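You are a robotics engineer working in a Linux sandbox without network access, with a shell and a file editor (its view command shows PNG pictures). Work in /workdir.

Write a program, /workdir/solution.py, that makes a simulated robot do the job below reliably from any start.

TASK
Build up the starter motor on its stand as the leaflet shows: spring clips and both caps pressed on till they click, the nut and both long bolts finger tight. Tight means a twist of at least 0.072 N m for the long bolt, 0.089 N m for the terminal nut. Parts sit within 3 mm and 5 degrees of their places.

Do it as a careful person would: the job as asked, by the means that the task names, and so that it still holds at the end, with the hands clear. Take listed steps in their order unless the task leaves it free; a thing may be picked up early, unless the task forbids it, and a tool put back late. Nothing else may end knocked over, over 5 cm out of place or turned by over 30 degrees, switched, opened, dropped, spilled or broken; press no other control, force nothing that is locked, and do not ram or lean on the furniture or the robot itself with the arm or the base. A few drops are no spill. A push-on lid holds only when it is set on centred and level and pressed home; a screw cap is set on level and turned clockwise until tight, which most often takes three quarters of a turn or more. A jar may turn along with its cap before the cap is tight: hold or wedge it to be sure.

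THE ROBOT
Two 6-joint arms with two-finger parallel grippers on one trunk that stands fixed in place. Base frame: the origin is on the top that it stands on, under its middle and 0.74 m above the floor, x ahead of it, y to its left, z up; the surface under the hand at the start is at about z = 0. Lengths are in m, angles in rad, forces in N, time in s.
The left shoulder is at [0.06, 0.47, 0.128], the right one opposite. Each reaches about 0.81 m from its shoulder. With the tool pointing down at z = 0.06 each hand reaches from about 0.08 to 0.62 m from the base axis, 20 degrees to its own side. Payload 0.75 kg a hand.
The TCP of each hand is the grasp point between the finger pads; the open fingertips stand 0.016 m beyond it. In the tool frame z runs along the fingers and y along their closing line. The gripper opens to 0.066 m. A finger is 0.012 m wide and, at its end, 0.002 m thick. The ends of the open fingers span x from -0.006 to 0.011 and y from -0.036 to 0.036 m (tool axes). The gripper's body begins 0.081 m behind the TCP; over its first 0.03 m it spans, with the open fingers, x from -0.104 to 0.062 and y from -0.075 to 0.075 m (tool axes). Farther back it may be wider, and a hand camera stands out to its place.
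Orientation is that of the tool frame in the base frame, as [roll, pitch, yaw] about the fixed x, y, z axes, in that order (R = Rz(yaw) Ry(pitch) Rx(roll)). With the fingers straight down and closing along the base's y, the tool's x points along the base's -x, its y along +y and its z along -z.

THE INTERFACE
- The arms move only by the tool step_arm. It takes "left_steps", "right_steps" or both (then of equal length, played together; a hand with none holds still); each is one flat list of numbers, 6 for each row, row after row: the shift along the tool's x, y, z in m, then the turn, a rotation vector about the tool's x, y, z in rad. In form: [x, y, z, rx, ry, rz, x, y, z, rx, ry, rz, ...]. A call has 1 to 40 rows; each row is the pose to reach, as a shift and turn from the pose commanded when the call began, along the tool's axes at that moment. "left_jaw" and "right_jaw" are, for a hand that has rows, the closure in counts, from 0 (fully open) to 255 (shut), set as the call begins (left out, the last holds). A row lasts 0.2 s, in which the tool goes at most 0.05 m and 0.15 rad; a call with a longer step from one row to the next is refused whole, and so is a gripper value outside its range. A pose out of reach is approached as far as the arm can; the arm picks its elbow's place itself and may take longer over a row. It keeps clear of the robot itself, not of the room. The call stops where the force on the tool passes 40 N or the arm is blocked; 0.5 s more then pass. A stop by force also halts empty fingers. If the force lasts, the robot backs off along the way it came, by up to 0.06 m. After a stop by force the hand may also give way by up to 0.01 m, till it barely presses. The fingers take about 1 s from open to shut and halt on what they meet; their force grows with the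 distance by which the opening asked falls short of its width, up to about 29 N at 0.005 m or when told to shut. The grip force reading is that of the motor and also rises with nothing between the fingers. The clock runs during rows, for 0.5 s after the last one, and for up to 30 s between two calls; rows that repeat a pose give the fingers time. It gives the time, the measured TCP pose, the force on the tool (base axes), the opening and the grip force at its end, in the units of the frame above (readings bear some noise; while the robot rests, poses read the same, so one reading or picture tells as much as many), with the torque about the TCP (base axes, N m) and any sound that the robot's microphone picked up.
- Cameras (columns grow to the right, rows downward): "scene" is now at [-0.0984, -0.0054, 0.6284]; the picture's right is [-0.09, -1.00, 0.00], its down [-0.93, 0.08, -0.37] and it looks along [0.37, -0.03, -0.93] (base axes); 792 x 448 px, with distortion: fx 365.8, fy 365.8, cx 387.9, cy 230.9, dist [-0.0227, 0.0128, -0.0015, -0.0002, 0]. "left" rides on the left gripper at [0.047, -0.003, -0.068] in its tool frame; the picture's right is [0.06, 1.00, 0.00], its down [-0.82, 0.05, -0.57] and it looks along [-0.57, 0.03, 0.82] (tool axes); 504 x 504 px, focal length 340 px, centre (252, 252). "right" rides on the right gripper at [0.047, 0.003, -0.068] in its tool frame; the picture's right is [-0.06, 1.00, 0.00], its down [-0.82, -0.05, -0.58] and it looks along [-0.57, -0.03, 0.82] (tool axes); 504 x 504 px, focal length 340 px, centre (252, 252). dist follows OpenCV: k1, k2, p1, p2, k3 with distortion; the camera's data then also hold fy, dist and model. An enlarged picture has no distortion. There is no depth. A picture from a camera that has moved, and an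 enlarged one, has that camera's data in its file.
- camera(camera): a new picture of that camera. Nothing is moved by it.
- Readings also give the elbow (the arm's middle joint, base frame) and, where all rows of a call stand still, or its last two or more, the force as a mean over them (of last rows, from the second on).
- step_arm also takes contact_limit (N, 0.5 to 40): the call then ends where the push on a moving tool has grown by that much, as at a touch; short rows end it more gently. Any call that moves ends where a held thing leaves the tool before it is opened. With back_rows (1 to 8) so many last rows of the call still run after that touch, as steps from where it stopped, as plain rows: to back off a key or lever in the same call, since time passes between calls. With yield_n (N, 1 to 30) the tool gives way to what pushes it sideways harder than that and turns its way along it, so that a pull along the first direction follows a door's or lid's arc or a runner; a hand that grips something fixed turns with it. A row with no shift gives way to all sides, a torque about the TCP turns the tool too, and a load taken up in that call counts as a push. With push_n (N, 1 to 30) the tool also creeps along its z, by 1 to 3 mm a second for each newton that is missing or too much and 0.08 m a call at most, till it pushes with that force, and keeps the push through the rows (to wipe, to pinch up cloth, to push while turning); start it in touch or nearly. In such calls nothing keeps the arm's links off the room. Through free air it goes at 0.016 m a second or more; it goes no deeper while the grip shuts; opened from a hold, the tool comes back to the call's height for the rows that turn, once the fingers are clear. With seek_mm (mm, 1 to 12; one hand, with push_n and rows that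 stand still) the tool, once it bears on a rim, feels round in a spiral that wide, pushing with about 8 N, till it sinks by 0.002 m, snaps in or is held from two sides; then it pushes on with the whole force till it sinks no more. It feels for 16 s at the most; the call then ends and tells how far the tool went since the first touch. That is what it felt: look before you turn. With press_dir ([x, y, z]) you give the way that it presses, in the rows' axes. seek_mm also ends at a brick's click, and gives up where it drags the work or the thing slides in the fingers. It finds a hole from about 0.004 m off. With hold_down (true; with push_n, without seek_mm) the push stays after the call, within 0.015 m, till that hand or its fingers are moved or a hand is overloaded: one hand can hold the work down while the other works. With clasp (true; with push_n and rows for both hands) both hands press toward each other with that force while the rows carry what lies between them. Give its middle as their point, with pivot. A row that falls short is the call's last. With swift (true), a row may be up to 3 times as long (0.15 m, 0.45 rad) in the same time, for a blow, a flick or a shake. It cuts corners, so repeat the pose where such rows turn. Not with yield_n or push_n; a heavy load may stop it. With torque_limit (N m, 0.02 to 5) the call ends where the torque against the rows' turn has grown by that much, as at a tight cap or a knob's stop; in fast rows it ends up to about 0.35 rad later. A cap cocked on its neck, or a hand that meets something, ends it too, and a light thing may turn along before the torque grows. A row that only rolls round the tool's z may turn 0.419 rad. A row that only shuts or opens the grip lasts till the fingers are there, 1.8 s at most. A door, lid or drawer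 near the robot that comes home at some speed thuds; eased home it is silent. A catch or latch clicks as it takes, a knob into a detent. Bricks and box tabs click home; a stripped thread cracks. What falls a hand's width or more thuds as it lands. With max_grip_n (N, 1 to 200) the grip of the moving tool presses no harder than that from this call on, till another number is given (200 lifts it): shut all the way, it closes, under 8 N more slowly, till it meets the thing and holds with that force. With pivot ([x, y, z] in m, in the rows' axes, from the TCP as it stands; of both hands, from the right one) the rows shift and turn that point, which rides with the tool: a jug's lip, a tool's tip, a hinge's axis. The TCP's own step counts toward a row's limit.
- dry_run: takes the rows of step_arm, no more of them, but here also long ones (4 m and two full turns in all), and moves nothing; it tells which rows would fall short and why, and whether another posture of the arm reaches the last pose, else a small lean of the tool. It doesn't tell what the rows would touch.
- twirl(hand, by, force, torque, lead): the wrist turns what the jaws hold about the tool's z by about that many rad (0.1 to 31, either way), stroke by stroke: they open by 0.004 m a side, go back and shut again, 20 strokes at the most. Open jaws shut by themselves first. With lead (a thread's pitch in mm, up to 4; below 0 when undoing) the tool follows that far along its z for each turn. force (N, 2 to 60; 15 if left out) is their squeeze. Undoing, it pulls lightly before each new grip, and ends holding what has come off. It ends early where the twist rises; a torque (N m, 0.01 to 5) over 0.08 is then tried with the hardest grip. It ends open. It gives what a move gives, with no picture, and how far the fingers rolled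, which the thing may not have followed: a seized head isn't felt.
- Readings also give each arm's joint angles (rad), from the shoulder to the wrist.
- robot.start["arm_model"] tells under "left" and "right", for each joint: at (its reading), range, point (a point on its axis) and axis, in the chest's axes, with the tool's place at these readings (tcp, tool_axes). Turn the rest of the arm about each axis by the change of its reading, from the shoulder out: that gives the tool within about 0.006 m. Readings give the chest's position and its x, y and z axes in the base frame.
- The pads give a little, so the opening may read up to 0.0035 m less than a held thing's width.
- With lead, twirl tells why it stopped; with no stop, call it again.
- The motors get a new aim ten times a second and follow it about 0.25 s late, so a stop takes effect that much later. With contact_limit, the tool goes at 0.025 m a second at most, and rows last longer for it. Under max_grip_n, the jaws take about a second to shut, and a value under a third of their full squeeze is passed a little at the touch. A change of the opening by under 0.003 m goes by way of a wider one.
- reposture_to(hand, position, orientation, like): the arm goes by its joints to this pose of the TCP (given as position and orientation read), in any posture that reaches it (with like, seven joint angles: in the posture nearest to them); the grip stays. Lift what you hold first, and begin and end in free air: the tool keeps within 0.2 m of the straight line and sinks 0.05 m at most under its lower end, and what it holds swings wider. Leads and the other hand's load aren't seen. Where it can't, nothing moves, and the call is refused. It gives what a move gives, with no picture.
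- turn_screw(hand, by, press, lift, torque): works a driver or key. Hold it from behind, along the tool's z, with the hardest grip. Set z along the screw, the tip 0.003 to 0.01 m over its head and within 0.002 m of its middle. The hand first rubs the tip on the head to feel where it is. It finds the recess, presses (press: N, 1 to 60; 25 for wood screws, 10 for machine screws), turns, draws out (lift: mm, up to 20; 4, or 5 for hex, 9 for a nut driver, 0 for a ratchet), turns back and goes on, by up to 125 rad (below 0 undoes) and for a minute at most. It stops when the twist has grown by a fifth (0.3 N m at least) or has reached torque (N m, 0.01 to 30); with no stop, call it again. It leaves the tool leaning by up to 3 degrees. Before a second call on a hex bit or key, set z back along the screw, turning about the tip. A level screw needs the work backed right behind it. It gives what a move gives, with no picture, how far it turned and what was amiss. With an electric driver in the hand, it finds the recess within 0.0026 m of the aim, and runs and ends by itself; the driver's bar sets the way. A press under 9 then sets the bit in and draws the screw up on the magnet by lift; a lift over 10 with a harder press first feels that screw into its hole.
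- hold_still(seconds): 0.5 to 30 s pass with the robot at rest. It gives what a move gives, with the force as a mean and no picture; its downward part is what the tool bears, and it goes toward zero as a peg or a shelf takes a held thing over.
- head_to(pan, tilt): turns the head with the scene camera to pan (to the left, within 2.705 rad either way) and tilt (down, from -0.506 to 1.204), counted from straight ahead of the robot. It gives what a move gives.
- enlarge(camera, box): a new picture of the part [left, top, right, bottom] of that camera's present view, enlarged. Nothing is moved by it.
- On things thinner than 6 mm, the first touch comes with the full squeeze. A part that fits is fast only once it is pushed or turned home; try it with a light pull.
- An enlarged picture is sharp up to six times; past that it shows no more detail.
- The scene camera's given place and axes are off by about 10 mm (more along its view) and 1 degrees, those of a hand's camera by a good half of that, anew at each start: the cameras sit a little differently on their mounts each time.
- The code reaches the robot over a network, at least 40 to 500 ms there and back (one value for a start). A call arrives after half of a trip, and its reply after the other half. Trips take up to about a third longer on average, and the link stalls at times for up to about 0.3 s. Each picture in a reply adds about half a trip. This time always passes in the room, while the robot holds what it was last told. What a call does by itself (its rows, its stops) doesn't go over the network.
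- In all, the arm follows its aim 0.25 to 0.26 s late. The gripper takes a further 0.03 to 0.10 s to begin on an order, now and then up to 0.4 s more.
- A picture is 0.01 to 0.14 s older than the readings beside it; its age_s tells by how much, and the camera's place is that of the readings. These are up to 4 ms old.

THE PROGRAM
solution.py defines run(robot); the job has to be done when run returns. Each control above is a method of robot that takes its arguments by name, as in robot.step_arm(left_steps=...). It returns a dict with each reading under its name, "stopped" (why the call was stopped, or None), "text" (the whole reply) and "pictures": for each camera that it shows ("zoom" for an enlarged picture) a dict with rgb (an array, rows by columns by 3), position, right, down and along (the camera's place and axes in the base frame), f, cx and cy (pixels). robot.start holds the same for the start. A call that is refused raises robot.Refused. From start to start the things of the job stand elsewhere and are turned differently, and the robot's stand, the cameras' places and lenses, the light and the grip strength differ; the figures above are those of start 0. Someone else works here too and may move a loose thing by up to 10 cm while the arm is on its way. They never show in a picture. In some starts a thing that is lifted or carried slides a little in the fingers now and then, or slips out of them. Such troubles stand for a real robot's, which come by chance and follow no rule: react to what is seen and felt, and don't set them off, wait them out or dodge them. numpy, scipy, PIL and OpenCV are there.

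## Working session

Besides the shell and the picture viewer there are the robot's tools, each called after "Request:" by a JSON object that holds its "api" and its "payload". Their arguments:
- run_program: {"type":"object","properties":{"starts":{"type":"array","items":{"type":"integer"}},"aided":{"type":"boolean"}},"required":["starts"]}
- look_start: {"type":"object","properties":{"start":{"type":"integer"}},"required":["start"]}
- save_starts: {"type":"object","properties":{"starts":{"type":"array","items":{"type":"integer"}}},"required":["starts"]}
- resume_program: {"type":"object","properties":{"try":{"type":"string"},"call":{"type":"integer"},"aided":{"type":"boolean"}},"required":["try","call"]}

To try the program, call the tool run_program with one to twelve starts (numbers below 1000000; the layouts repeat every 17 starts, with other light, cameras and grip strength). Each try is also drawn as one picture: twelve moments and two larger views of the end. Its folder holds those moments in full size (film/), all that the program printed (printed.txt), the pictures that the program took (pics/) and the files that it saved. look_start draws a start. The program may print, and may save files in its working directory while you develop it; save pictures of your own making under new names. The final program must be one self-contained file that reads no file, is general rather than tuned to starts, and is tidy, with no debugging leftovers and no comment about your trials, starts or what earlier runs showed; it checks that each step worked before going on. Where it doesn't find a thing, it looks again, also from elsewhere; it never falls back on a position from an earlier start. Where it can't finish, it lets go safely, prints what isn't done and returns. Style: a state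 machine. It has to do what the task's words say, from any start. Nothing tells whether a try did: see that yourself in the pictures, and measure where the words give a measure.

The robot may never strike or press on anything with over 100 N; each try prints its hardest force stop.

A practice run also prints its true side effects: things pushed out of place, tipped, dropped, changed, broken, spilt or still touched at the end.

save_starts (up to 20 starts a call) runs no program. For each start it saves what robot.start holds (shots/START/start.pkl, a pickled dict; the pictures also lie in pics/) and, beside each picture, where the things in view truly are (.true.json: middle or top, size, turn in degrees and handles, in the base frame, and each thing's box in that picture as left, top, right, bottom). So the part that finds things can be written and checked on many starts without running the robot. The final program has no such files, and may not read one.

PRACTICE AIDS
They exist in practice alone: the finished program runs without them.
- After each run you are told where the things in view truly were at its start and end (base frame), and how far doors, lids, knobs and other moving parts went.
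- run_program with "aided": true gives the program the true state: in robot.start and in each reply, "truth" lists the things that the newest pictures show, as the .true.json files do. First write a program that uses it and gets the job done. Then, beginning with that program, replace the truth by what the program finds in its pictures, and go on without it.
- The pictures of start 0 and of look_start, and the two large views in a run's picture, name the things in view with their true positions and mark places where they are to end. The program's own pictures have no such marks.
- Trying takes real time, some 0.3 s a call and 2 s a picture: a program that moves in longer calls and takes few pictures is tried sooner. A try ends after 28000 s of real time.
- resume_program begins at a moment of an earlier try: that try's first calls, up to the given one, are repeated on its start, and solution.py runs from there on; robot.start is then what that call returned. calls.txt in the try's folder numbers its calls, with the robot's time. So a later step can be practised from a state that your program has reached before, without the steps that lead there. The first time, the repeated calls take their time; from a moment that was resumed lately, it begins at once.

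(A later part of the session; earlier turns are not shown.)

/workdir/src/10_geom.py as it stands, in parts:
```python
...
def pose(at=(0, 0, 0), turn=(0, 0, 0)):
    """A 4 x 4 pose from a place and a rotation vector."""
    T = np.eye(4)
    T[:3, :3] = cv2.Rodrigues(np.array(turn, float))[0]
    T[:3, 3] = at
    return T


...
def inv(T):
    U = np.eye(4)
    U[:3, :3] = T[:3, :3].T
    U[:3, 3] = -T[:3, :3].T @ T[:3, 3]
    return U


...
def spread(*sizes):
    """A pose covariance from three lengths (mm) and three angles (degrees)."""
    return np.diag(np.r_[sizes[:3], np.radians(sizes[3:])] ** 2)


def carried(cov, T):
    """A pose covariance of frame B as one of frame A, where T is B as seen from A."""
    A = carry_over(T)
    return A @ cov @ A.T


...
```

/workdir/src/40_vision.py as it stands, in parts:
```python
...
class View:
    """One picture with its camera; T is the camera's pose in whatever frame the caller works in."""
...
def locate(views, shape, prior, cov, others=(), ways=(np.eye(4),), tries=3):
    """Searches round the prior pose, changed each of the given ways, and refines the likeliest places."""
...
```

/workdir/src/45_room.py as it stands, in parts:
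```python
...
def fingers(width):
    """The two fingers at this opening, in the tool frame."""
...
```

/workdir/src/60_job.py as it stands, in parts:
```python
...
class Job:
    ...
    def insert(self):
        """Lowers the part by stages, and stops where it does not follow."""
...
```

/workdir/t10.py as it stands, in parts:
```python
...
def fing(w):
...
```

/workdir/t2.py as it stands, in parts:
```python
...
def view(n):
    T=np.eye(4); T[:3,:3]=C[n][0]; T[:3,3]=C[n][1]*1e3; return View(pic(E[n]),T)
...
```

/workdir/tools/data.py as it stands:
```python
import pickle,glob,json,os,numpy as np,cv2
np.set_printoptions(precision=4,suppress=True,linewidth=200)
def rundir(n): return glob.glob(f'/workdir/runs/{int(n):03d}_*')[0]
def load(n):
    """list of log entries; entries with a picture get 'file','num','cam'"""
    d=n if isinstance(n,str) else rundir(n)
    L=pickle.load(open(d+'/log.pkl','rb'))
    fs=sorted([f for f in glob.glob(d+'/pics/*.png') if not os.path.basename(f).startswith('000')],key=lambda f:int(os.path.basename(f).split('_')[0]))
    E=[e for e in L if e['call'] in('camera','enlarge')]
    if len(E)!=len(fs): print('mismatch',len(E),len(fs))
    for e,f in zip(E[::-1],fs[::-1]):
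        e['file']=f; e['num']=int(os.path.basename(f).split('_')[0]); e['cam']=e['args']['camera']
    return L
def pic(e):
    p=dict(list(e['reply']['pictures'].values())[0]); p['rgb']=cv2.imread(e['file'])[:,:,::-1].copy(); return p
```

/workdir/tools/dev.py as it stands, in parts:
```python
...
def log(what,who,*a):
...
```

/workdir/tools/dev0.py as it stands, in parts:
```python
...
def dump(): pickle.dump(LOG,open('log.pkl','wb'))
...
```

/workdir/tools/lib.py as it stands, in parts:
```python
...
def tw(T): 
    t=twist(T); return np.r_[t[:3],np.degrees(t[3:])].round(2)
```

```bash
cd /workdir && cat tools/mk.py && ls tools && cat tools/devlog.py 2>/dev/null | head -120
```

```text
"""mk.py [--stop N] [--resume rundir call] [--extra file]: development build"""
import sys,glob,pickle,base64
a=sys.argv[1:]; src=''.join(open(f).read() for f in sorted(glob.glob('/workdir/src/[1-6]*.py')))+open('/workdir/tools/dev.py').read()
if '--stop' in a: src+=f"STOP=lambda job,state: len(STEPS)-len(job.todo)>={a[a.index('--stop')+1]}\n"
for i in [i for i,x in enumerate(a) if x=='--resume']:
    d,n=a[i+1:][:2]; d=glob.glob(f'/workdir/runs/{d}*')[0]; ck=pickle.load(open(d+'/ck.pkl','rb')); st,k,b=ck[int(n)]
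    e=[e for e in pickle.load(open(d+'/log.pkl','rb')) if e['n']<=int(n) and 'left_position' in e['reply']][-1]['reply']
    src+=f"RESUME.append(({n},{st!r},{base64.b64encode(b)!r},{list(e['left_position'])+list(e['right_position'])}))\n"; print(d,n,st,k)
if '--extra' in a: src+=open(a[a.index('--extra')+1]).read()
open('/workdir/solution.py','w').write(src)
ba.py
build.sh
calls.py
ck.py
data.py
dev.py
dev0.py
dim_armature.pkl
dim_bolt.pkl
dim_brush.pkl
dim_cap.pkl
dim_clip.pkl
dim_collar.pkl
dim_cover.pkl
dim_holder.pkl
dim_housing.pkl
dim_nut.pkl
dim_pinion.pkl
dim_plate.pkl
dim_rack.pkl
dim_red.pkl
fake.py
fakes.sh
fitpart.py
held_ev.py
held_set.py
held_try.py
kin.py
lagfit.py
lib.py
lies_fit.py
lies_set.py
mk.py
models.py
mont.py
n.sh
parts.py
pp.py
rec.py
rows.py
servo.py
show.py
sub.py
surv.py
tips.py
x_tip.py
x_tipr.py
```

```bash
cd /workdir && cat tools/dev.py | head -120; cat src/10_geom.py
```

```text
# ---------------------------------------------------------------- development only
import pickle, time, traceback, io, base64, zlib
np.set_printoptions(precision=1,suppress=True,linewidth=200)
LOG=[]; FITS=[]; SERVO=[]; CK={}; NOTE=open('note.txt','w'); CTX={'job':None,'t':0}
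NAMES={id(v):k for k,v in list(globals().items()) if isinstance(v,(Shape,Kind))}
def note(*a):
    print(LOG[-1]['n'] if LOG else 0,*a,file=NOTE); NOTE.flush()
def tw(T):
    t=twist(T); return np.r_[t[:3],np.degrees(t[3:])].round(2)
class Rec:
    def __init__(s,robot,n=0): s.r=robot; s.start=robot.start; s.n=n; s.Refused=robot.Refused; s.keep('start',{},robot.start)
    def keep(s,name,k,r):
        e={a:b for a,b in r.items() if a not in('pictures','arm_model')}
        e['pictures']={c:{a:b for a,b in p.items() if a!='rgb'} for c,p in r.get('pictures',{}).items()}
        CTX['t']=r.get('time_s',CTX['t'])
        if 'truth' in r: CTX['truth']=r['truth']
        LOG.append(dict(n=s.n,call=name,args=dict(k),reply=e,wall=time.time()))
    def __getattr__(s,name):
        def f(**k):
            s.n+=1
            r=getattr(s.r,name)(**k); s.keep(name,k,r)
            if r.get('stopped'): note('STOPPED',name,r['stopped'])
            odd=[l for l in r.get('text','').splitlines() if not l.startswith(('stopped','left_','right_','time_s','chest','head pan','left joints','right joints','stops so','every row','taken'))]
            if odd and name not in('camera','enlarge','dry_run'): note('  said:',' | '.join(odd)[:400])
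            return r
        return f
def fmt(x):
    if isinstance(x,np.ndarray): return str(tw(x) if x.shape==(4,4) else x)
    if isinstance(x,(float,np.floating)): return f'{x:.1f}'
    if isinstance(x,list): return str([getattr(k,'name',k) for k in x])
    return str(x)
def truth_of(job,T):
    """nearest true thing, in the stand's frame of this run"""
    if not CTX.get('truth'): return ''
    W=job.table.stand@inv(flat(185.5,5))
    t=min(CTX['truth'],key=lambda t:np.linalg.norm(apply(W,(t['centre'][0]*1e3,t['centre'][1]*1e3,t['foot_top_z'][0]*1e3))-T[:3,3]))
    return f"TRUE {t['name'][-8:]} {np.array(t['centre'][:2])*1e3-(185.5,5)} z{[round(1e3*z) for z in t['foot_top_z']]} yaw {t['yaw']} tilt {t['tilt']}"
def log(what,who,*a):
    if what in('sight','held','fingers'):
        view,shape,fit,others=a; nm=NAMES.get(id(shape),'fingers' if what=='fingers' else 'motor')
        FITS.append(dict(n=LOG[-1]['n'],what=what,name=nm,cam=view.T.copy(),shape=shape if nm in('motor','fingers') else None,fit=dict(fit.__dict__),others=[(NAMES.get(id(o),who.width),U,g) for o,U,g in others]))
        if FITS[-1]['shape'] is not None: FITS[-1]['shape']=dict(shape.__dict__)
        d=inv(fit.prior)@fit.T
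        note('   ',what,nm,round(fit.score,2),fit.count,tw(d),'±',np.sqrt(np.diag(fit.doubt))[:5]*[1,1,1,57,57] if fit.doubt is not None else '')
    elif what=='lies':
        view,kind,fits=a; note('    lies',*[f"{round(np.degrees(tilt_of(f.T)))}/{round(np.degrees(np.arctan2(f.T[1,2],f.T[0,2])))}:{f.score:.2f}x{f.count}" for f in fits])
    elif what=='follow':
        start,path,push,rest,moved=a; SERVO.append(dict(n=LOG[-1]['n'],side=who.side,start=start,path=np.array(path),push=push,rest=rest,moved=moved,heading=who.heading.copy(),q=who.q.copy(),qc=who.solve(who.command,who.q),load=who.loads(who.q),part=who.part.kind.name if who.part else None,rise=who.chain(who.q)[2][2],trim=who.trim.copy()))
    elif what=='verify':
        seat,T,seen=a; S=who.table.stand
        note(' ',what,'felt',tw(inv(flat(*seat[:3,3]))@T@inv(flat(0,0,0,yaw_of(seat)))),'seen',None if seen is None else tw(inv(flat(*seat[:3,3]))@seen@inv(flat(0,0,0,yaw_of(seat)))),truth_of(who,T))
    elif what=='part':
        note(' ',what,tw(inv(a[0])@a[1]),(inv(who.table.stand)@a[1])[:3,3],round(np.degrees(yaw_of(a[1]))),truth_of(who,a[1]))
    else: note(' ',what,*map(fmt,a))
class Pk(pickle.Pickler):
    def persistent_id(s,o):
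        if isinstance(o,Rec): return ('robot',0)
        if isinstance(o,type) and globals().get(o.__name__) is o: return ('name',o.__name__)
        if isinstance(o,(Kind,Shape)) and id(o) in NAMES: return ('name',NAMES[id(o)])
        if isinstance(o,Step): return ('step',STEPS.index(o))
def checkpoint(job,state):
    b=io.BytesIO(); Pk(b).dump(job); CK[job.robot.n]=(state.__name__,len(STEPS)-len(job.todo),zlib.compress(b.getvalue()))
    note(f"[{CTX['t']:.0f}s]",state.__name__.upper(),job.todo[0].kind.name if job.todo and state.__name__=='choose' else '')
    if STOP(job,state.__name__): raise SystemExit
    if state.__name__=='choose': save()
def save(): pickle.dump(LOG,open('log.pkl','wb')); pickle.dump(SERVO,open('servo.pkl','wb')); pickle.dump(FITS,open('fits.pkl','wb')); pickle.dump(CK,open('ck.pkl','wb'))
def restore(blob,robot):
    class Un(pickle.Unpickler):
        def persistent_load(s,p): return robot if p[0]=='robot' else STEPS[p[1]] if p[0]=='step' else globals()[p[1]]
    return Un(io.BytesIO(zlib.decompress(blob))).load()
def run(robot):
    try:
        if RESUME:
            here=robot.start if 'left_position' in robot.start else robot.hold_still(seconds=0.5); off=here is not robot.start
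            n,state,blob,_=min(RESUME,key=lambda r:np.linalg.norm(np.r_[here['left_position'],here['right_position']]-r[3])); n+=off; job=restore(base64.b64decode(blob),Rec(robot,n)); HOOK(job); job.run(getattr(job,state))
        else:
            job=Job(Rec(robot)); HOOK(job); job.run(job.prepare)
    except SystemExit: pass
    except Exception: note(traceback.format_exc()); print(traceback.format_exc()[-600:])
    finally: save()
RESUME=[]
STOP=lambda job,state: False
HOOK=lambda job: None
import re
from contextlib import suppress
from dataclasses import dataclass
from functools import cached_property, lru_cache
from itertools import islice, product

import cv2
import numpy as np
from scipy.spatial import ConvexHull
from scipy.spatial.transform import Rotation
from scipy.stats import siegelslopes


# ---------------------------------------------------------------- poses (lengths in mm)

def pose(at=(0, 0, 0), turn=(0, 0, 0)):
    """A 4 x 4 pose from a place and a rotation vector."""
    T = np.eye(4)
    T[:3, :3] = cv2.Rodrigues(np.array(turn, float))[0]
    T[:3, 3] = at
    return T


def flat(x, y, z=0.0, yaw=0.0):
    return pose((x, y, z), (0, 0, yaw))


def turns(degrees):
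    return [flat(0, 0, 0, yaw) for yaw in np.radians(degrees)]


def inv(T):
    U = np.eye(4)
    U[:3, :3] = T[:3, :3].T
    U[:3, 3] = -T[:3, :3].T @ T[:3, 3]
    return U


def apply(T, points):
    return np.asarray(points, float) @ T[:3, :3].T + T[:3, 3]


def rotvec(R):
    return Rotation.from_matrix(R[:3, :3]).as_rotvec()


def twist(T):
    return np.r_[T[:3, 3], rotvec(T)]


def yaw_of(T):
    return float(np.arctan2(T[1, 0] - T[0, 1], T[0, 0] + T[1, 1]))


def tilt_of(T):
    return float(np.arccos(np.clip(T[2, 2], -1, 1)))


def wrap(angle, period=2 * np.pi):
    return (angle + period / 2) % period - period / 2


def spread(*sizes):
    """A pose covariance from three lengths (mm) and three angles (degrees)."""
    return np.diag(np.r_[sizes[:3], np.radians(sizes[3:])] ** 2)


def carried(cov, T):
    """A pose covariance of frame B as one of frame A, where T is B as seen from A."""
    A = carry_over(T)
    return A @ cov @ A.T


def carry_over(T):
    """Maps a small shift and turn of frame B into frame A, where T is B as seen from A."""
    R, (x, y, z) = T[:3, :3], T[:3, 3]
    A = np.zeros((6, 6))
    A[:3, :3] = A[3:, 3:] = R
    A[:3, 3:] = np.array([[0, -z, y], [z, 0, -x], [-y, x, 0]]) @ R
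    return A
```

```bash
cd /workdir && cat > tools/fing_set.py <<'EOF'
import sys; sys.path.insert(0,'/workdir/tools')
from lib import *
out=[]
for d in sorted(glob.glob('/workdir/runs/02[0-9]_*')+glob.glob('/workdir/runs/011_*')):
    if not os.path.exists(d+'/log.pkl'): continue
    L=pickle.load(open(d+'/log.pkl','rb'))
    st=L[0]['reply']
    for side in('left','right'):
        if side not in st['pictures'] or not os.path.exists(d+f'/pics/000_{side}.png'): continue
        p=dict(st['pictures'][side]); p['rgb']=cv2.imread(d+f'/pics/000_{side}.png')[:,:,::-1].copy()
        T=pose(1000*np.array(st[side+'_position']),Rotation.from_euler('xyz',st[side+'_orientation']).as_rotvec())
        lens=inv(T)@View(p).T
        name=os.path.basename(d)
        if st[side+'_width']>0.06: out.append(dict(run=name,side=side,n=0,file=d+f'/pics/000_{side}.png',p={k:v for k,v in p.items() if k!='rgb'},lens=lens,width=1000*st[side+'_width']))
        w=None;k=0
        for e in L:
            w=e['reply'].get(side+'_width',w)
            if e['call']=='camera' and e['args']['camera']==side and w>0.06 and k<5:
                f=d+f"/pics/{e['n']+1:03d}_{side}.png"
                g=[x for x in (d+f"/pics/{e['n']+j:03d}_{side}.png" for j in (2,1,0)) if os.path.exists(x)]
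                if not g: continue
                out.append(dict(run=name,side=side,n=e['n'],file=g[0],p=e['reply']['pictures'][side],lens=lens,width=1000*w)); k+=1
pickle.dump(out,open('/tmp/fing.pkl','wb')); print(len(out))
import collections; print(collections.Counter((o['run']) for o in out))
EOF
python tools/fing_set.py; sed -n 1,30p tools/show.py
```

```text
167
Counter({'025_start33': 12, '020_start17': 9, '020_start21': 9, '028_start47': 8, '028_start50': 8, '029_start52': 8, '029_start63': 8, '029_start64': 8, '020_start23': 7, '020_start25': 7, '022_start12': 7, '022_start13': 7, '022_start16': 7, '025_start18': 7, '025_start29': 7, '025_start30': 7, '028_start35': 7, '028_start46': 7, '029_start67': 7, '011_start1': 2, '011_start11': 2, '011_start13': 2, '011_start2': 2, '011_start3': 2, '011_start5': 2, '011_start7': 2, '011_start9': 2, '023_start12': 2, '024_start2': 2})
"""show.py run calls... [--sc 2] [--crop 400] [--only NAME] [--raw]: pictures with the fits drawn in"""
import sys; sys.path.insert(0,'/workdir/tools')
from lib import *
def opt(a,name,default,f=float):
    if name in a: i=a.index(name); v=f(a[i+1]); del a[i:i+2]; return v
    return default
def shape_of(f):
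    if f['shape'] is not None: s=Shape(); s.__dict__.update(f['shape']); return s
    return globals()[f['name']]
def others_of(f): return [(globals()[o] if isinstance(o,str) else fingers(o),U,g) for o,U,g in f['others']]
def fits(d): return pickle.load(open(d+'/fits.pkl','rb'))
def rd(r): return glob.glob(f'/workdir/runs/{r}*')[0]
if __name__=='__main__':
    a=sys.argv[1:]; sc=opt(a,'--sc',1.0); crop=opt(a,'--crop',None,int); only=opt(a,'--only',None,str); cols=opt(a,'--cols',3,int); raw='--raw' in a; a=[x for x in a if x!='--raw']
    ims=[]
    for x in a:
        if '_' in x: d=rd(x); L={e['n']:e for e in load(d)}; F=fits(d); continue
        n=int(x); v=View(pic(L[n])); ff=[f for f in F if f['n']==n and (only is None or f['name']==only)]
        im=cv2.resize(v.rgb[:,:,::-1],None,fx=sc,fy=sc,interpolation=cv2.INTER_CUBIC).copy(); c=None
        for k,f in enumerate(ff):
            v.T=f['cam']; t=Trace(v,shape_of(f),f['fit']['T'],others_of(f))
            if c is None and len(t.pixels): c=t.pixels.mean(0)*sc
            for p in t.pixels*(not raw):
                q=np.round((p+0.5)*sc-0.5).astype(int); im[q[1]:q[1]+1+(sc>1.9),q[0]:q[0]+1+(sc>1.9)]=[(0,255,255),(255,0,255),(255,255,0),(0,255,0)][k%4]
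        if crop:
            c=np.array([252,270])*sc if c is None else c; x0,y0=np.clip(c-crop/2,0,np.array(im.shape[1::-1])-crop).astype(int); im=im[y0:y0+crop,x0:x0+crop].copy()
        cv2.putText(im,str(n),(3,14),0,0.45,(255,255,255),1); ims.append(im)
    sheet(ims,min(cols,len(ims)))
```

```bash
cd /workdir && cat > tools/fing_set.py <<'EOF'
import sys; sys.path.insert(0,'/workdir/tools')
from lib import *
out=[]
for d in sorted(glob.glob('/workdir/runs/02[0-9]_*')+glob.glob('/workdir/runs/011_*')):
    if not os.path.exists(d+'/log.pkl'): continue
    name=os.path.basename(d)
    if name[:3] in('021','023','026','027'): continue
    L=load(d)
    st=L[0]['reply']
    for side in('left','right'):
        if side not in st['pictures'] or not os.path.exists(d+f'/pics/000_{side}.png'): continue
        p=dict(st['pictures'][side]); p['rgb']=cv2.imread(d+f'/pics/000_{side}.png')[:,:,::-1].copy()
        T=pose(1000*np.array(st[side+'_position']),Rotation.from_euler('xyz',st[side+'_orientation']).as_rotvec())
        lens=inv(T)@View(p).T
        if st[side+'_width']>0.06: out.append(dict(run=name,side=side,n=0,file=d+f'/pics/000_{side}.png',p={k:v for k,v in p.items() if k!='rgb'},lens=lens,width=1000*st[side+'_width']))
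        w=None;k=0
        for e in L:
            w=e['reply'].get(side+'_width',w)
            if e['call']=='camera' and e['args']['camera']==side and w>0.06 and k<4 and 'file' in e:
                out.append(dict(run=name,side=side,n=e['n'],file=e['file'],p=e['reply']['pictures'][side],lens=lens,width=1000*w)); k+=1
pickle.dump(out,open('/tmp/fing.pkl','wb')); print(len(out))
EOF
python tools/fing_set.py
cat > tools/fing_try.py <<'EOF'
import sys,time; sys.path.insert(0,'/workdir/tools')
from lib import *
S=pickle.load(open('/tmp/fing.pkl','rb'))
def one(o):
    p=dict(o['p']); p['rgb']=cv2.imread(o['file'])[:,:,::-1].copy(); view=View(p,o['lens'])
    fit = locate([view], fingers(o['width']), np.eye(4), carried(spread(9, 9, 6, 0.6, 0.6, 0.6), view.T),
                     ways=[pose(view.T[:3, 2] * depth) for depth in range(-39, 40, 3)], tries=10)
    return fit.score,tw(inv(o['lens'])@inv(fit.seen)@o['lens']) if fit.seen is not None else None
last=None
for o in S:
    if len(sys.argv)>1 and not any(a in o['run'] for a in sys.argv[1:]): continue
    t=time.time(); s,d=one(o)
    if (o['run'],o['side'])!=last: print(); print(o['run'],o['side'][0],d,end=' '); d0=d
    last=(o['run'],o['side']); print(f"{s:.2f}({np.linalg.norm((d-d0)[:3]):.1f})",end=' ')
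print(time.time()-t)
EOF
python tools/fing_try.py
```

```text
196

011_start1 l [ 6.04  1.2  -4.85 -0.21  0.63 -0.3 ] 0.94(0.0) 
011_start1 r [ 4.03 -4.88  2.77 -0.57 -0.09 -0.24] 0.93(0.0) 
011_start11 l [ -5.5   -3.58 -14.26  -0.25  -0.11   0.3 ] 0.80(0.0) 
011_start11 r [ 4.19 -1.78 -6.29 -0.06 -0.44 -0.47] 0.92(0.0) 
011_start13 l [-2.68  1.61 -5.   -0.07  0.67 -0.25] 0.95(0.0) 
011_start13 r [ 2.82 -4.25 -9.64 -0.51 -0.2   0.27] 0.90(0.0) 
011_start2 l [ 4.43  1.09  1.69  0.02  0.67 -0.03] 0.86(0.0) 
011_start2 r [ 1.36  4.04 -1.07 -0.04  0.47  0.46] 0.94(0.0) 
011_start3 l [ 0.3  -4.34  5.71 -0.33  0.91  0.28] 0.80(0.0) 
011_start3 r [ 4.42  0.3  -1.04  0.04 -0.23  0.22] 0.93(0.0) 
011_start5 l [-2.01  0.3  -1.79 -0.33  0.09  0.05] 0.93(0.0) 
011_start5 r [-4.93  0.54 -2.33 -0.66 -0.89 -0.36] 0.93(0.0) 
011_start7 l [ 0.7   6.25 -3.53 -0.15 -0.19  0.03] 0.93(0.0) 
011_start7 r [-4.29  1.71 -3.49  0.03  0.03  0.45] 0.93(0.0) 
011_start9 l [-3.3  -0.51  2.52 -0.4   0.62 -0.82] 0.82(0.0) 
011_start9 r [-2.23 -2.91 -7.74 -0.17 -0.55  0.32] 0.95(0.0) 
020_start17 l [ 6.23 -1.34 -4.94 -0.6   1.03 -0.25] 0.91(0.0) 0.94(0.1) 0.95(0.2) 0.89(0.4) 0.86(0.2) 
020_start17 r [ 2.12 -3.18  2.46  0.23 -0.89  0.21] 0.91(0.0) 0.92(0.4) 0.80(0.6) 0.93(0.3) 0.89(0.2) 
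020_start21 l [-0.93  1.21 -4.49 -0.61 -0.2  -0.31] 0.75(0.0) 0.87(0.5) 0.92(0.7) 0.87(0.7) 0.92(0.5) 
020_start21 r [-1.7   0.66 -1.13 -0.19  0.01 -0.19] 0.93(0.0) 0.96(0.3) 0.89(0.4) 0.95(0.3) 0.94(0.3) 
020_start23 l [ 6.9  -2.78  1.64 -0.25  0.17  0.31] 0.82(0.0) 0.83(0.2) 0.94(0.4) 0.89(0.7) 0.93(0.4) 
020_start23 r [ 3.47 -0.41  0.91  0.01 -0.07 -0.03] 0.95(0.0) 
020_start25 l [ 3.33 -4.35 -8.04  0.02  0.49  0.1 ] 0.90(0.0) 0.94(0.2) 0.88(0.3) 0.89(0.2) 0.84(0.2) 
020_start25 r [ 4.6   3.87 12.71 -0.36 -1.15 -0.06] 0.91(0.0) 
022_start12 l [  4.7    1.33 -14.22  -0.57   0.63  -0.45] 0.90(0.0) 0.95(0.2) 0.93(0.1) 0.94(0.3) 0.88(0.2) 
022_start12 r [-6.04  4.53  1.48 -0.42  0.34 -0.4 ] 0.92(0.0) 0.88(0.4) 0.92(0.4) 0.91(0.5) 0.91(0.3) 
022_start13 l [-2.68  1.61 -5.   -0.07  0.67 -0.25] 0.95(0.0) 0.94(0.0) 0.95(0.2) 0.88(0.4) 0.90(0.3) 
022_start13 r [ 2.82 -4.25 -9.64 -0.51 -0.2   0.27] 0.90(0.0) 0.93(0.1) 0.93(0.2) 0.85(0.4) 0.94(0.1) 
022_start16 l [-0.31 -2.52 -3.9  -0.58  0.73 -0.6 ] 0.75(0.0) 0.95(0.3) 0.91(0.5) 0.88(0.4) 0.86(0.4) 
022_start16 r [ 0.84 -8.83 -3.64 -0.11 -0.59 -0.08] 0.94(0.0) 0.94(0.1) 0.95(0.0) 0.88(0.1) 0.94(0.0) 
024_start2 l [ 4.43  1.09  1.69  0.02  0.67 -0.03] 0.86(0.0) 
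024_start2 r [ 1.36  4.04 -1.07 -0.04  0.47  0.46] 0.94(0.0) 
025_start18 l [-3.93  5.58  2.17 -0.72 -0.32  0.08] 0.94(0.0) 0.94(0.0) 0.92(0.0) 0.94(0.0) 0.89(0.1) 
025_start18 r [ 4.76  1.32  7.84  0.26 -0.42 -0.11] 0.87(0.0) 0.91(0.6) 0.94(0.6) 0.88(0.7) 0.92(0.6) 
025_start29 l [ 1.13 -3.42  5.   -0.57  0.41  0.21] 0.94(0.0) 0.94(0.4) 0.95(0.3) 0.87(0.1) 0.94(0.5) 
025_start29 r [-0.84 -1.6   1.61 -0.13  0.07  0.3 ] 0.94(0.0) 0.95(0.1) 0.95(0.2) 0.89(0.5) 0.94(0.1) 
025_start30 l [-8.79 -3.41 -0.07 -0.34 -0.19 -0.15] 0.86(0.0) 0.92(0.2) 0.95(0.2) 0.88(0.5) 0.92(0.2) 
025_start30 r [-1.32  0.71  2.16 -0.38 -0.2   1.12] 0.94(0.0) 0.95(0.1) 0.95(0.1) 0.90(0.2) 0.95(0.0) 
025_start33 l [ 2.56  3.34 -7.49 -1.02  0.45 -0.18] 0.85(0.0) 0.95(0.2) 0.95(0.1) 0.93(0.1) 0.92(0.1) 
025_start33 r [ 1.2  -3.74 -0.71 -0.56 -0.35  0.86] 0.93(0.0) 0.94(0.3) 0.95(0.2) 0.86(0.3) 0.94(0.2) 
028_start35 l [ 4.03  5.53  2.17 -0.36  0.58  0.02] 0.94(0.0) 0.92(0.2) 0.93(0.2) 0.91(0.3) 0.92(0.1) 
028_start35 r [-3.64 -1.51 -2.7  -0.46  0.05  0.37] 0.93(0.0) 0.85(0.5) 0.95(0.4) 0.91(0.4) 0.95(0.4) 
028_start46 l [-6.84  3.11 -3.14  0.16 -0.04 -0.03] 0.93(0.0) 0.95(0.2) 0.87(0.4) 0.94(0.2) 0.89(0.4) 
028_start46 r [-1.17 -0.3  -0.86 -0.16 -0.06  0.12] 0.93(0.0) 0.94(0.1) 0.94(0.2) 0.89(0.5) 0.94(0.1) 
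028_start47 l [-5.13 -0.72 -8.52 -0.46  0.47  0.1 ] 0.95(0.0) 0.96(0.0) 0.89(0.1) 0.91(0.1) 0.88(0.0) 
028_start47 r [ 6.87 -4.86  2.12 -0.4  -0.31  0.08] 0.93(0.0) 0.92(0.2) 0.94(0.3) 0.86(0.7) 0.93(0.4) 
028_start50 l [ 0.17  0.22 -7.07  0.02  0.42 -0.26] 0.76(0.0) 0.95(0.4) 0.90(0.5) 0.87(0.3) 0.88(0.5) 
028_start50 r [-0.69  2.77 -7.93 -0.1  -0.34  0.02] 0.95(0.0) 0.94(0.4) 0.95(0.1) 0.93(0.3) 0.95(0.2) 
029_start52 l [ 1.78  1.14 -6.77  0.06  0.47  0.2 ] 0.95(0.0) 0.95(0.4) 0.88(0.4) 0.89(0.3) 0.88(0.6) 
029_start52 r [ 1.54  3.72  3.14 -0.9   0.08  0.18] 0.95(0.0) 0.95(0.2) 0.88(0.4) 0.94(0.1) 0.94(0.1) 
029_start63 l [ 3.78 -0.72  0.07 -0.19 -0.21 -0.24] 0.92(0.0) 0.94(0.3) 0.94(0.4) 0.90(0.2) 0.93(0.6) 
029_start63 r [-3.46 -4.32  0.02 -0.26 -0.29  0.49] 0.91(0.0) 0.91(0.7) 0.85(0.5) 0.92(0.2) 0.94(0.1) 
029_start64 l [2.11 0.19 2.85 0.48 0.58 0.34] 0.93(0.0) 0.95(0.1) 0.91(0.1) 0.88(0.1) 0.88(0.1) 
029_start64 r [-5.52  4.28 -3.34 -0.25  0.29 -0.13] 0.92(0.0) 0.94(0.2) 0.88(0.4) 0.94(0.2) 0.95(0.1) 
029_start67 l [ -2.02   0.43 -23.26  -0.63   0.89  -0.49] 0.81(0.0) 0.96(0.2) 0.92(0.2) 0.91(0.1) 0.91(0.2) 
029_start67 r [ 1.29  1.03 25.64 -0.1  -0.06 -0.25] 0.92(0.0) 0.14189648628234863
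```

```bash
cd /workdir && cat src/55_table.py && python tools/surv.py 029 2>&1 | tail -30
```

```text
# ---------------------------------------------------------------- what lies where

@dataclass(eq=False)
class Part:
    kind: Kind
    T: np.ndarray


class Table:
    """Keeps track of the stand, of the parts on it and of the loose ones."""

    def __init__(self, robot):
        self.robot, self.room = robot, Room()
        self.stand, self.rack, self.fitted, self.loose = None, None, {}, []
        self.correction, self.eye = np.eye(4), None
        self.clicks = 0             # heard since the last part was fitted, less those that came undone
        self.room.put("table", np.eye(4), [(0, 0, 900, 900, 0, 0)])
        self.room.put("wall", np.eye(4), [(0, 856, 900, 200, 0, 900)])
        self.room.put("pole", np.eye(4), [(0, 0, 0, 0, 50, 47), (0, 0, 27, 27, 8, 64), (0, 0, 0, 0, 33, 100), (0, 0, 23, 23, 0, 120),
                                          *((0.36 * (150 - z), 0, 0, 0, 23, z) for z in range(150, 600, 30))])
        for side, y in (("left", 470), ("right", -470)):
            self.room.put(side, flat(60, y), [(0, 0, 0, 0, 66, 80), (0, 0, 0, 0, 42, 430), (-120, 0, 40, 40, 15, 80)])
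            for turn in range(4):
                self.room.put((side, "plate", turn), flat(60, y, 0, turn * np.pi / 4), [(0, 0, 102, 42, 0, 10)])

    def put(self, part, T):
        part.T, kind = T, part.kind
        if tilt_of(T) < 0.6:
            self.room.put(part, flat(*T[:3, 3], yaw_of(T)), kind.blocks)
        else:
            half, top = kind.height / 2 * np.sin(tilt_of(T)), apply(T, kind.outside)[:, 2].max()
            self.room.put(part, kind.ground(T) @ flat(0, 0, 0, np.arctan2(T[1, 2], T[0, 2])), [(0, 0, half, 0, kind.radius, top)])

    def forget(self, part):
        self.room.things.pop(part, None)
        self.loose = [other for other in self.loose if other is not part]

    def base_of(self, step):
        """The fitted part that gives this step's part its place."""
        return next((part for part in self.fitted.values() if part.kind is step.on), None)

    def seat(self, step):
        base = self.base_of(step).T if step.on else self.stand
        return flat(*base[:3, 3], yaw_of(base)) @ flat(*step.seat)

    def screens(self, part, but=None):
        """The things near a part that may hide some of it."""
        things = [(other.kind.shape, other.T) for other in [*self.loose, *self.fitted.values()] if other not in (part, but)]
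        things += [(STAND, self.stand), (RACK, self.rack)]
        return [(shape, T, -0.2) for shape, T in things if np.linalg.norm((T - part.T)[:2, 3]) < 130]

    def motor(self):
        """The stand with all that is fitted to it, as one shape in the stand's frame."""
        shape = Shape()
        shape.add(STAND, np.eye(4))
        for part in self.fitted.values():
            shape.add(part.kind.shape, inv(self.stand) @ part.T)
        return shape

    def overview(self):
        """The whole picture of the head's camera, and enlarged ones of the table's left and right half."""
        views = [View(self.robot.camera(camera="scene")["pictures"]["scene"])]
        for xs, ys in (((-70, 470), (-100, 430)), ((-70, 480), (100, -440))):
            corners = views[0].project([(x, y, 0) for x in xs for y in ys])
            box = np.clip([corners.min(0), corners.max(0)], 0, views[0].size).astype(int)
            views.append(View(self.robot.enlarge(camera="scene", box=box.ravel().tolist())["pictures"]["zoom"]))
        for view in views:
            view.T = self.correction @ view.T
        self.eye = views[0].T[:3, 3]
        return views

    def correct(self, views, T):
        self.correction = T @ self.correction
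        for view in views:
            view.T = T @ view.T

    def find_stand(self, views):
        """Finds the stand, and by it and the robot's own feet how the head's camera truly sits."""
        fits = []
        for at in patches(views[0], (0.61, 0.1, -0.43), 70, 4)[:2]:
            for guess in (flat(at[0] + 10, at[1] + 20, z) for z in (-15, 15)):
                cov = carried(spread(10, 10, 18, 1, 1, 1), inv(guess) @ views[0].T) + spread(18, 18, 0.1, 0.01, 0.01, 4)
                fit = locate(views[1:], STAND, guess, cov, ways=turns(range(-21, 22, 3)))
                fits.append(refine(views[1:], STAND, fit.T, fit.T, cov, reaches=(3, 2, 1.5)))
        fit = max(fits, key=lambda fit: fit.score, default=None)
        if fit is None or fit.score < 0.45:
            raise Trouble("the stand is not to be seen")
        stand = flat(*fit.T[:2, 3], 0, yaw_of(fit.T))
        self.correct(views, stand @ inv(fit.T))
        feet = locate(views[1:], FEET, np.eye(4), spread(12, 12, 1, 0.2, 0.2, 1.2), ways=turns(range(-3, 4)), tries=5)
        if feet.score < 0.3:
            raise Trouble("the robot's feet are not to be seen")
        shift = inv(flat(*feet.T[:2, 3], 0, yaw_of(feet.T)))
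        self.correct(views, shift)
        self.stand = shift @ stand
        self.room.put("stand", self.stand, [(0, -20, 70, 95, 0, 10), (-4, 0, 41, 37, 9, 58), (0, 0, 0, 0, 37, 81.5),
                                            (0, 0, 43, 0, 7.5, 81.5), (0, -71.2, 0, 0, 22, 141), (0, -45, 0, 10, 20, 81),
                                            (*BIG_STUD, 0, 0, 4, 162), (*SMALL_STUD, 0, 0, 4, 151)])

    def find_leaflet(self, view):
        """The leaflet is white and leans back from its lower edge."""
        red, blue, light = view.tint.transpose(2, 0, 1)
        white = ((light > -0.05) & (red > 0.1) & (red < 0.3) & (blue > -0.05)).astype(np.uint8)
        _, labels, stats, middles = cv2.connectedComponentsWithStats(white)
        for n in np.argsort(-stats[1:, cv2.CC_STAT_AREA])[:4] + 1:
            x, y, _ = view.on_level(middles[n], 100)
            if x > 300 and abs(y) < 350:
                columns = np.flatnonzero((labels == n).any(0))
                lowest = len(labels) - 1 - (labels == n)[::-1].argmax(0)[columns]
                slope, row = siegelslopes(lowest, columns)
                along = columns[np.abs(row + slope * columns - lowest) < 2.5]
                a, b = (view.on_level((column, row + slope * column), 0) for column in along[[0, -1]])
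                T = flat(*(a + b)[:2] / 2, 0, np.arctan2(b[0] - a[0], a[1] - b[1]))
                half = np.linalg.norm(b - a) / 2 + 5
                self.room.put("leaflet", T, [(0.58 * z + 60, 0, 65, half, 0, z + 10) for z in range(0, 300, 20)])
                return

    def find_rack(self, view):
        """Finds the wooden rack that holds the armature and the bolts."""
        self.room.things.pop("rack", None)
        fits = [locate([view], RACK, flat(*at[:2]), spread(15, 15, 1, 0.3, 0.3, 8), ways=turns(range(-90, 90, 6)))
                for at in patches(view, (0.4, -0.12, -0.5), 45, 40)[:3]]
        fit = max(fits, key=lambda fit: fit.score, default=None)
        if fit is None or fit.score < 0.25:
            raise Trouble("the rack is not to be seen")
        self.rack = flat(*fit.T[:2, 3], 0, wrap(yaw_of(fit.T), np.pi))
        self.room.put("rack", self.rack, [(0, 0, 32, 75, 0, 54)])

    def find_in_rack(self, view, wanted):
        self.find_rack(view)
        for kind, at, least in RACK_HOLES:
            if kind in wanted:
                hole = self.rack @ flat(*at)
                fit = locate([view], kind.shape, hole, spread(1.5, 1.5, 1, 0.5, 0.5, 10), [(RACK, self.rack, 0)], kind.turns(15), tries=6)
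                if fit.score > least:
                    self.add(kind, fit.T, wanted)

    def add(self, kind, T, wanted):
        self.loose.append(Part(kind, T))
        self.put(self.loose[-1], T)
        wanted.remove(kind)

    def sightings(self, view, kind, count, fallen):
        """Where parts of this kind seem to stand, or to lie, in one view, each with how well it fits."""
        found, lies = [], list(kind.lies(10))[bool(kind.lean):None if fallen else 1]
        places = [at for at in patches(view, kind.tint, kind.radius, kind.radius if fallen else 0.6 * kind.height)[:80]
                  if not self.room.screens(at, view.T[:3, 3])]
        for at in places[:count + 4] if lies else ():
            off = 2 + (max(kind.radius, kind.height / 2) if fallen else kind.radius) / 4
            fits = [locate([view], kind.shape, flat(*at[:2]), spread(off, off, 1, 0.4, 0.4, 10), ways=ways, tries=4) for ways in lies]
            for fit in fits:
                share, tint = silhouette(view, kind.shape, fit.T)
                merit = fit.score + share - 0.4 * np.linalg.norm((tint - kind.tint) / (0.3, 0.2, 1.5))
                if fit.score > 0.35 and share > 0.5 and merit > 0.9:
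                    standing = flat(*fit.T[:2, 3], 0, yaw_of(fit.T))
                    found.append((merit - 0.04 * tilt_of(fit.T), kind, fit.T if tilt_of(fit.T) > 0.6 else standing))
        return found

    def find_loose(self, views, wanted, fallen):
        """Finds the wanted parts, the large ones first, and strikes them from that list."""
        for large in (True, False):
            kinds = {kind for kind in wanted if (kind.radius >= 20) == large}
            found = [one for view in views for kind in kinds for one in self.sightings(view, kind, wanted.count(kind), kind is fallen)]
            for merit, kind, T in sorted(found, key=lambda one: -one[0]):
                if kind in wanted and self.room.gap(kind.ground(T)[None, :3, 3] + (0, 0, 3), ("table",)) > 0.3 * kind.radius:
                    self.add(kind, T, wanted)

    def survey(self, wanted, fallen=None):
        """Looks over the table anew for the wanted kinds, one of which may have fallen over. Parts that are hidden now are kept."""
        views, wanted = self.overview(), list(wanted)
        if self.stand is None:
            self.find_stand(views)
        known = self.loose
        for part in known:
            self.forget(part)
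        self.find_leaflet(views[0])
        self.find_in_rack(views[2], wanted)
        self.find_loose(views[1:], wanted, fallen)
        for part in known:
            if part.kind in wanted and all(np.linalg.norm((part.T - other.T)[:3, 3]) > 10 for other in self.loose):
                self.add(part.kind, part.T, wanted)

    def free_places(self, side):
        """Places on one side of the table in plain view of the head, the roomiest first."""
        places = [np.array([x, side * y, 0.0]) for x in range(20, 340, 20) for y in range(140, 340, 20)]
        shown = [at for at in places if not self.room.screens(at + (0, 0, 5), self.eye)]
        return sorted(shown, key=lambda at: 0.03 * np.hypot(at[0] - 150, at[1] - side * 230) - self.room.gap(at[None], ("table",)))
/029_start52 miss [] err (np.float64(19.1), 'strapped brush holder') weak [(0.99, 'thrust collar'), (1.06, 'brush')] false [(1.11, 'thrust collar', ['terminal nut']), (1.01, 'thrust collar', ['terminal nut'])]
/029_start63 miss [] err (np.float64(18.4), 'strapped brush holder') weak [(1.16, 'spring clip'), (1.21, 'terminal nut')] false [(1.05, 'thrust collar', ['terminal nut']), (0.95, 'grey cap', ['spring clip'])]
/029_start64 miss [] err (np.float64(18.8), 'strapped brush holder') weak [(0.99, 'thrust collar'), (1.15, 'terminal nut')] false [(1.17, 'field housing', ['end cover'])]
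/029_start67 miss [] err (np.float64(18.2), 'strapped brush holder') weak [(1.1, 'spring clip'), (1.16, 'terminal nut')] false [(1.04, 'brush', []), (1.02, 'thrust collar', ['terminal nut'])]
```

```bash
cd /workdir && cat src/35_parts.py; cat tools/surv.py
```

```text
FINGERTIPS, OPEN = 15.5, 66.0
TIP_CORNERS = np.array([(9, 0, FINGERTIPS), (-1, 0, FINGERTIPS), (-6, 0, 13)])
BODY_CORNERS = np.array([(62, 0, -70), (-113, 0, -97)])


@dataclass
class Grip:
    """A way to take a part."""
    T: np.ndarray               # the tool's pose on the part
    span: tuple                 # the least and most that the fingers may stay apart on it
    opening: float
    merit: float
    final: bool                 # whether the part can be fitted in this grip, or has to be set down and taken anew
    endwise: bool = False       # whether the fingers have to come along their own length, and not from straight above


@dataclass(frozen=True, eq=False)
class Kind:
    """What is known of a kind of part."""
    name: str
    shape: Shape
    radius: float
    height: float
    tint: tuple                 # see View.tint
    width: float                # between the fingers
    tips: float                 # height of the fingertips on it
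    period: float = 0           # degrees after which it looks the same again; 0 if it is round
    ways: tuple = ()            # the hand's turns on it in degrees, where not any will do
    length: float = 0.0         # of a square part, which can be gripped across as well
    aside: float = 0.0          # how far from its axis it is gripped
    across: float = 2.0         # where it lies across the fingers
    lean: float = 0.0           # tall parts are held aslant, or the arm could not lift them over the motor
    weight: float = 0.0         # N
    extras: tuple = ()          # blocks that stand out of its round body, see Room.put
    rests: tuple = ()           # how it may lie when it has fallen over: its tilt and its spin in degrees
    belly: tuple = ()           # the height on it at which it is pinched then, and its least and most width there

    @property
    def blocks(self):
        return ((0, 0, 0, 0, self.radius, self.height),) + self.extras

    @cached_property
    def outside(self):
        return self.shape.outside()

    def ground(self, T):
        """The spot on the table under its middle."""
        return flat(*apply(T, (0, 0, self.height / 2))[:2])

    def lie(self, tilt, spin):
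        """Its pose when it lies so with its middle over the origin."""
        T = pose(turn=(0, np.radians(tilt), 0)) @ flat(0, 0, 0, np.radians(spin))
        return flat(0, 0, -apply(T, self.outside)[:, 2].min()) @ inv(self.ground(T)) @ T

    def turns(self, step):
        """Standing poses, step degrees apart, that cover all its looks."""
        return turns(range(0, self.period or 1, step))

    def lies(self, step):
        """For each way that it may stand or lie, poses over the origin that cover all its looks."""
        yield self.turns(step)
        for tilt, spin in self.rests:
            for first, last in ((0, 180), (180, 360)) if tilt < 180 else ((0, self.period or 1),):
                yield [turn @ self.lie(tilt, spin) for turn in turns(np.arange(first, last, min(step, 400 / self.height)))]

    def reversed(self, T):
        return T @ pose((0, 0, self.height - 0.3), (0, np.pi, 0))

    def like(self, T, other):
        """Of the poses in which it looks as at T, the one nearest to the other."""
        if self is housing and T[:3, 2] @ other[:3, 2] < 0:
            T = self.reversed(T)
        spin = yaw_of(inv(T) @ other)
        return T @ flat(0, 0, 0, spin - wrap(spin, np.radians(self.period)) if self.period else spin)

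    def grips(self, T, awkward):
        """The handy or the awkward ways to take it as it stands or lies at T."""
        if tilt_of(T) > 0.6:
            return list(self.pinches(T)) if self.belly and not awkward else []
        ways = [(turn, (self.width,) * 2) for turn in self.ways or range(0, 360, 30)]
        if self.length:
            ways += [(turn, (self.length,) * 2) for turn in (90, 270)]
            ways += [(turn, sorted((self.width, self.length))) for turn in range(0, 360, 15) if turn % 90 and awkward]
        leans = (0,) if self.lean else (0, -0.2, 0.2, -0.4, 0.4, -0.6, 0.6, -0.8)[:8 if awkward else 5]
        shifts = (0, 5, -5) if awkward and self.radius < 15 and not self.lean else (0,)
        grips = []
        for lean, shift, (turn, span) in product(leans, shifts, ways):
            U = upright(0, self.aside, 0, 0, self.lean + lean) @ pose((-self.across - shift, 0, -FINGERTIPS))
            U = flat(0, 0, self.tips - apply(U, TIP_CORNERS)[:, 2].min(), np.radians(turn)) @ U
            width = np.abs(U[:2, 1]) @ (self.length, self.width) if self.length else self.width
            merit = -10 * abs(lean) - 3 * (span[0] != span[1]) - abs(shift)
            final = abs(lean) < 0.5 and not shift and not (self.length and (lean or turn % 180))
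            grips += [Grip(U, span, min(round(width + spare), OPEN), merit + min(spare, 20) / 5, final)
                      for spare in (20, 10, 60)[2 * bool(shift):2 + awkward]]
        return grips

    def pinches(self, T):
        """The ways to take it when it has fallen over; the better it can be stood up from one, the more its merit."""
        height, *span = self.belly
        along = T[:, 2] if tilt_of(T) < 2.8 else T[:, 0]
        for turn in np.radians((0, 180) if tilt_of(T) < 2.8 else range(0, 360, 90 if self.length else 60)):
            for lean in np.arange(-0.85, 0.7, 0.1):
                U = upright(*apply(T, (0, 0, height)), np.arctan2(along[1], along[0]) + turn, lean) @ pose((-1, self.aside, -9.5))
                lift = max(0, 2.0 - apply(U, TIP_CORNERS)[:, 2].min())
                U = inv(T) @ flat(0, 0, lift) @ U
                cost = 40 * abs(rotvec(U @ inv(upright(0, 0, 0, 0, self.lean)))[1]) if self.lean else self.landing(inv(U))[0]
                for spare in (20, 10):
                    merit = spare / 5 - cost / 8 - lift / 4 - abs(lean)
                    yield Grip(U, span, min(span[1] + spare, OPEN), merit, bool(self.lean), bool(self.aside))

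    def landing(self, hold):
        """How far from upright it comes to rest at best, set down out of this hold; and the tool's pose for that."""
        ranked, rests = [], np.array([tilt for tilt, _ in self.rests] + [0] * (not self.lean))
        for lean in np.arange(-0.9, 0.8, 0.02):
            T = upright(0, 0, 0, 0, lean)
            low, tilt = apply(T @ hold, self.outside)[:, 2].min(), np.degrees(tilt_of(T @ hold))
            drop = max(0, low + 0.5 - apply(T, TIP_CORNERS)[:, 2].min())
            T = flat(0, 0, drop - low) @ inv(self.ground(T @ hold)) @ T
            tight = max(0, 12 - apply(T, BODY_CORNERS)[:, 2].min())
            ranked.append(((rests + 0.3 * (rests - tilt) ** 2).min() + 3 * drop + 0.5 * tight ** 2, T))
        return min(ranked, key=lambda one: one[0])


HEXAGON = (0, 60, 120, 180, 240, 300)
pinion = Kind("drive pinion", PINION, 20, 43, (0.25, -0.15, -0.55), 20, 32,
              rests=((66, 0), (90, 0), (126, 0), (180, 0)), belly=(23, 40, 40))
plate = Kind("centre plate", PLATE, 31.5, 10, (0.21, 0.13, -0.25), 21, 10.2, extras=((0, 0, 0, 0, 10.5, 19),))
housing = Kind("field housing", HOUSING, 35, 64, (0.1, 0.07, -0.8), 9.8, 28, aside=30.5, weight=4,
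               rests=((90, 0),), belly=(56, 3, 9))
armature = Kind("armature", ARMATURE, 5, 178, (0.2, 0.05, -0.3), 24.7, 139, lean=-0.28, weight=4,
                extras=((0, 0, 0, 0, 24.5, 128), (0, 0, 0, 0, 12.5, 156)), rests=((90, 0), (78, 0)), belly=(143, 24.7, 24.7))
holder = Kind("brush holder", HOLDER, 35, 16, (0.37, -0.11, -0.64), 57, 10, 360, (45, 135, 225, 315),
              extras=((0, 0, 43, 0, 8, 8), (0, -45, 0, 17, 9, 8)))
nut = Kind("terminal nut", NUT, 8, 16, (0.29, -0.22, -0.38), 13, 5, 60, HEXAGON, across=1.0,
           rests=((94, 30), (180, 0)), belly=(9, 13, 15))
brush = Kind("brush", BRUSH, 7, 16, (0.36, -0.02, -0.55), 8, 10.5, 180, (0, 180), 11.7, across=0.0,
             rests=((90, 0), (90, 90), (180, 0)), belly=(10, 8, 11.7))
clip = Kind("spring clip", CLIP, 10, 24, (-0.02, 0.27, -0.4), 16.3, 10, 180, (0, 180), 11.9, across=1.0,
            rests=((90, 0), (90, 90), (180, 0)), belly=(13, 11.9, 16.3))
collar = Kind("thrust collar", COLLAR, 9.5, 7, (0.31, -0.23, -0.1), 19, 2)
cover = Kind("end cover", COVER, 35.5, 32, (0.21, 0.13, -0.2), 22, 33.2, 180, extras=((0, 0, 43, 0, 7.5, 32), (0, 0, 0, 0, 11, 46)))
bolt = Kind("long bolt", BOLT, 6.5, 117, (0.2, -0.15, -0.2), 10, 110.5, 60, HEXAGON, lean=-0.28,
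            rests=((88, 0),), belly=(113, 10, 12.5))
red_cap = Kind("red cap", RED_CAP, 7.5, 17, (0.98, 0.04, -0.57), 15, 8, rests=((90, 0), (180, 0)), belly=(9.5, 15, 15))
grey_cap = Kind("grey cap", GREY_CAP, 13.5, 11, (0.18, 0.14, 0.0), 26.8, 3.5, rests=((90, 0), (180, 0)), belly=(6, 26.8, 26.8))
RACK_HOLES = ((armature, (3, 39.7, 4), 0.25), (bolt, (2, -16.2, 4), 0.45), (bolt, (2, -56.2, 4), 0.45))    # with the least score


@dataclass(frozen=True, eq=False)
class Step:
    """One part of the leaflet and how it goes on."""
    kind: Kind
    on: Kind                    # the part that gives it its place; None for the stand
    seat: tuple                 # x, y, z and yaw on that part
    entry: float                # how far above its seat it may first touch
    aims: tuple = ()            # the ways that the hand may face there in degrees, where not any will do
    proud: float = 0.0          # how far above its seat it rests before it is pressed or screwed home
    drop: float = 2.2           # from how far above that it finds its way alone
    click: bool = False
    torque: float = 0.0         # N m that count as tight
    pitch: float = 0.0


def in_boxes(kind, radius, entry, **more):
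    """One step for each brush box; the hand looks inward, or the shaft would hide the box."""
    return [Step(kind, holder, (radius * np.cos(a), radius * np.sin(a), 8, a), entry, (np.degrees(a) + 180,), **more)
            for a in BOX_TURNS]


STEPS = [
    Step(pinion, None, (0, 0, 34, 0), 48),
    Step(plate, None, (0, 0, 77.6, 0), 5),
    Step(housing, None, (0, 0, 81.6, 0), 16, (-60, 0, 60)),
    Step(armature, None, (0, 0, 12.2, 0), 133),
    Step(holder, None, (0, 0, 140.8, 0), 51),
    Step(nut, None, (*BIG_STUD, 147.4, 0), 15, proud=5, torque=0.089, pitch=0.9),
    *in_boxes(brush, 20.1, 8.5, drop=4.5),
    *in_boxes(clip, 21.3, 17, proud=3.5, click=True),
    Step(collar, armature, (0, 0, 156.7, 0), 22, (0, -90, 180, 90), drop=4),
    Step(cover, holder, (0, 0, 8.3, 0), 42),
    *(Step(bolt, cover, (*at, -75.2, 0), 108, proud=5.2, torque=0.072, pitch=0.8) for at in EARS),
    Step(red_cap, None, (*SMALL_STUD, 141.3, 0), 10, proud=3.5, click=True),
    Step(grey_cap, cover, (0, 0, 36.2, 0), 10, proud=3, click=True),
]
"""survey check on stored pictures: surv.py rundir..."""
import sys; sys.path.insert(0,'/workdir/tools')
from lib import *
import json,re
log=lambda *a:None
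class R:
    def __init__(s,d): s.pics=[pic(e) for e in load(d) if 'file' in e and e['cam']=='scene'][:3]; s.k=0
    def camera(s,camera,name='scene'): s.k+=1; return dict(pictures={name:s.pics[(s.k-1)%3]})
    def enlarge(s,camera,box): return s.camera(camera,'zoom')
real=Table.sightings; M={}
def sightings(self,view,kind,count,fallen):
    f=real(self,view,kind,count,fallen); M.setdefault(kind,[]).extend(f); return f
Table.sightings=sightings
for a in sys.argv[1:]:
  for d in sorted(glob.glob(f'/workdir/runs/{a}*')):
    M.clear(); t=Table(R(d)); t.survey([s.kind for s in STEPS]); miss=[s.kind for s in STEPS]; [miss.remove(p.kind) for p in t.loose]; N=int(re.search(r'start(\d+)',d)[1])%17
    th=json.load(open(f'/workdir/shots/{N}/pics/000_scene.true.json'))['things']
    err=[(round(min(np.linalg.norm(np.array(x['centre'][:2])*1e3-p.T[:2,3]) for p in t.loose if p.kind.name in x['name']),1),x['name']) for x in th if any(p.kind.name in x['name'] for p in t.loose)]
    good=[];bad=[]
    for p in t.loose:
        ms=[m for m,k,T in M.get(p.kind,[]) if np.linalg.norm((T-p.T)[:2,3])<4]
        if ms: good.append((round(max(ms),2),p.kind.name))
    for k,f in M.items():
        bad+=[(round(m,2),k.name,[p.kind.name for p in t.loose if np.linalg.norm((T-p.T)[:2,3])<20]) for m,k,T in f if not any(p.kind is k and np.linalg.norm((T-p.T)[:2,3])<4 for p in t.loose)]
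    print(d[-12:],'miss',[k.name for k in miss],'err',max(err),'weak',[(float(a),b) for a,b in sorted(good)[:2]],'false',[(float(a),b,c) for a,b,c in sorted(bad)[::-1][:2]])
```

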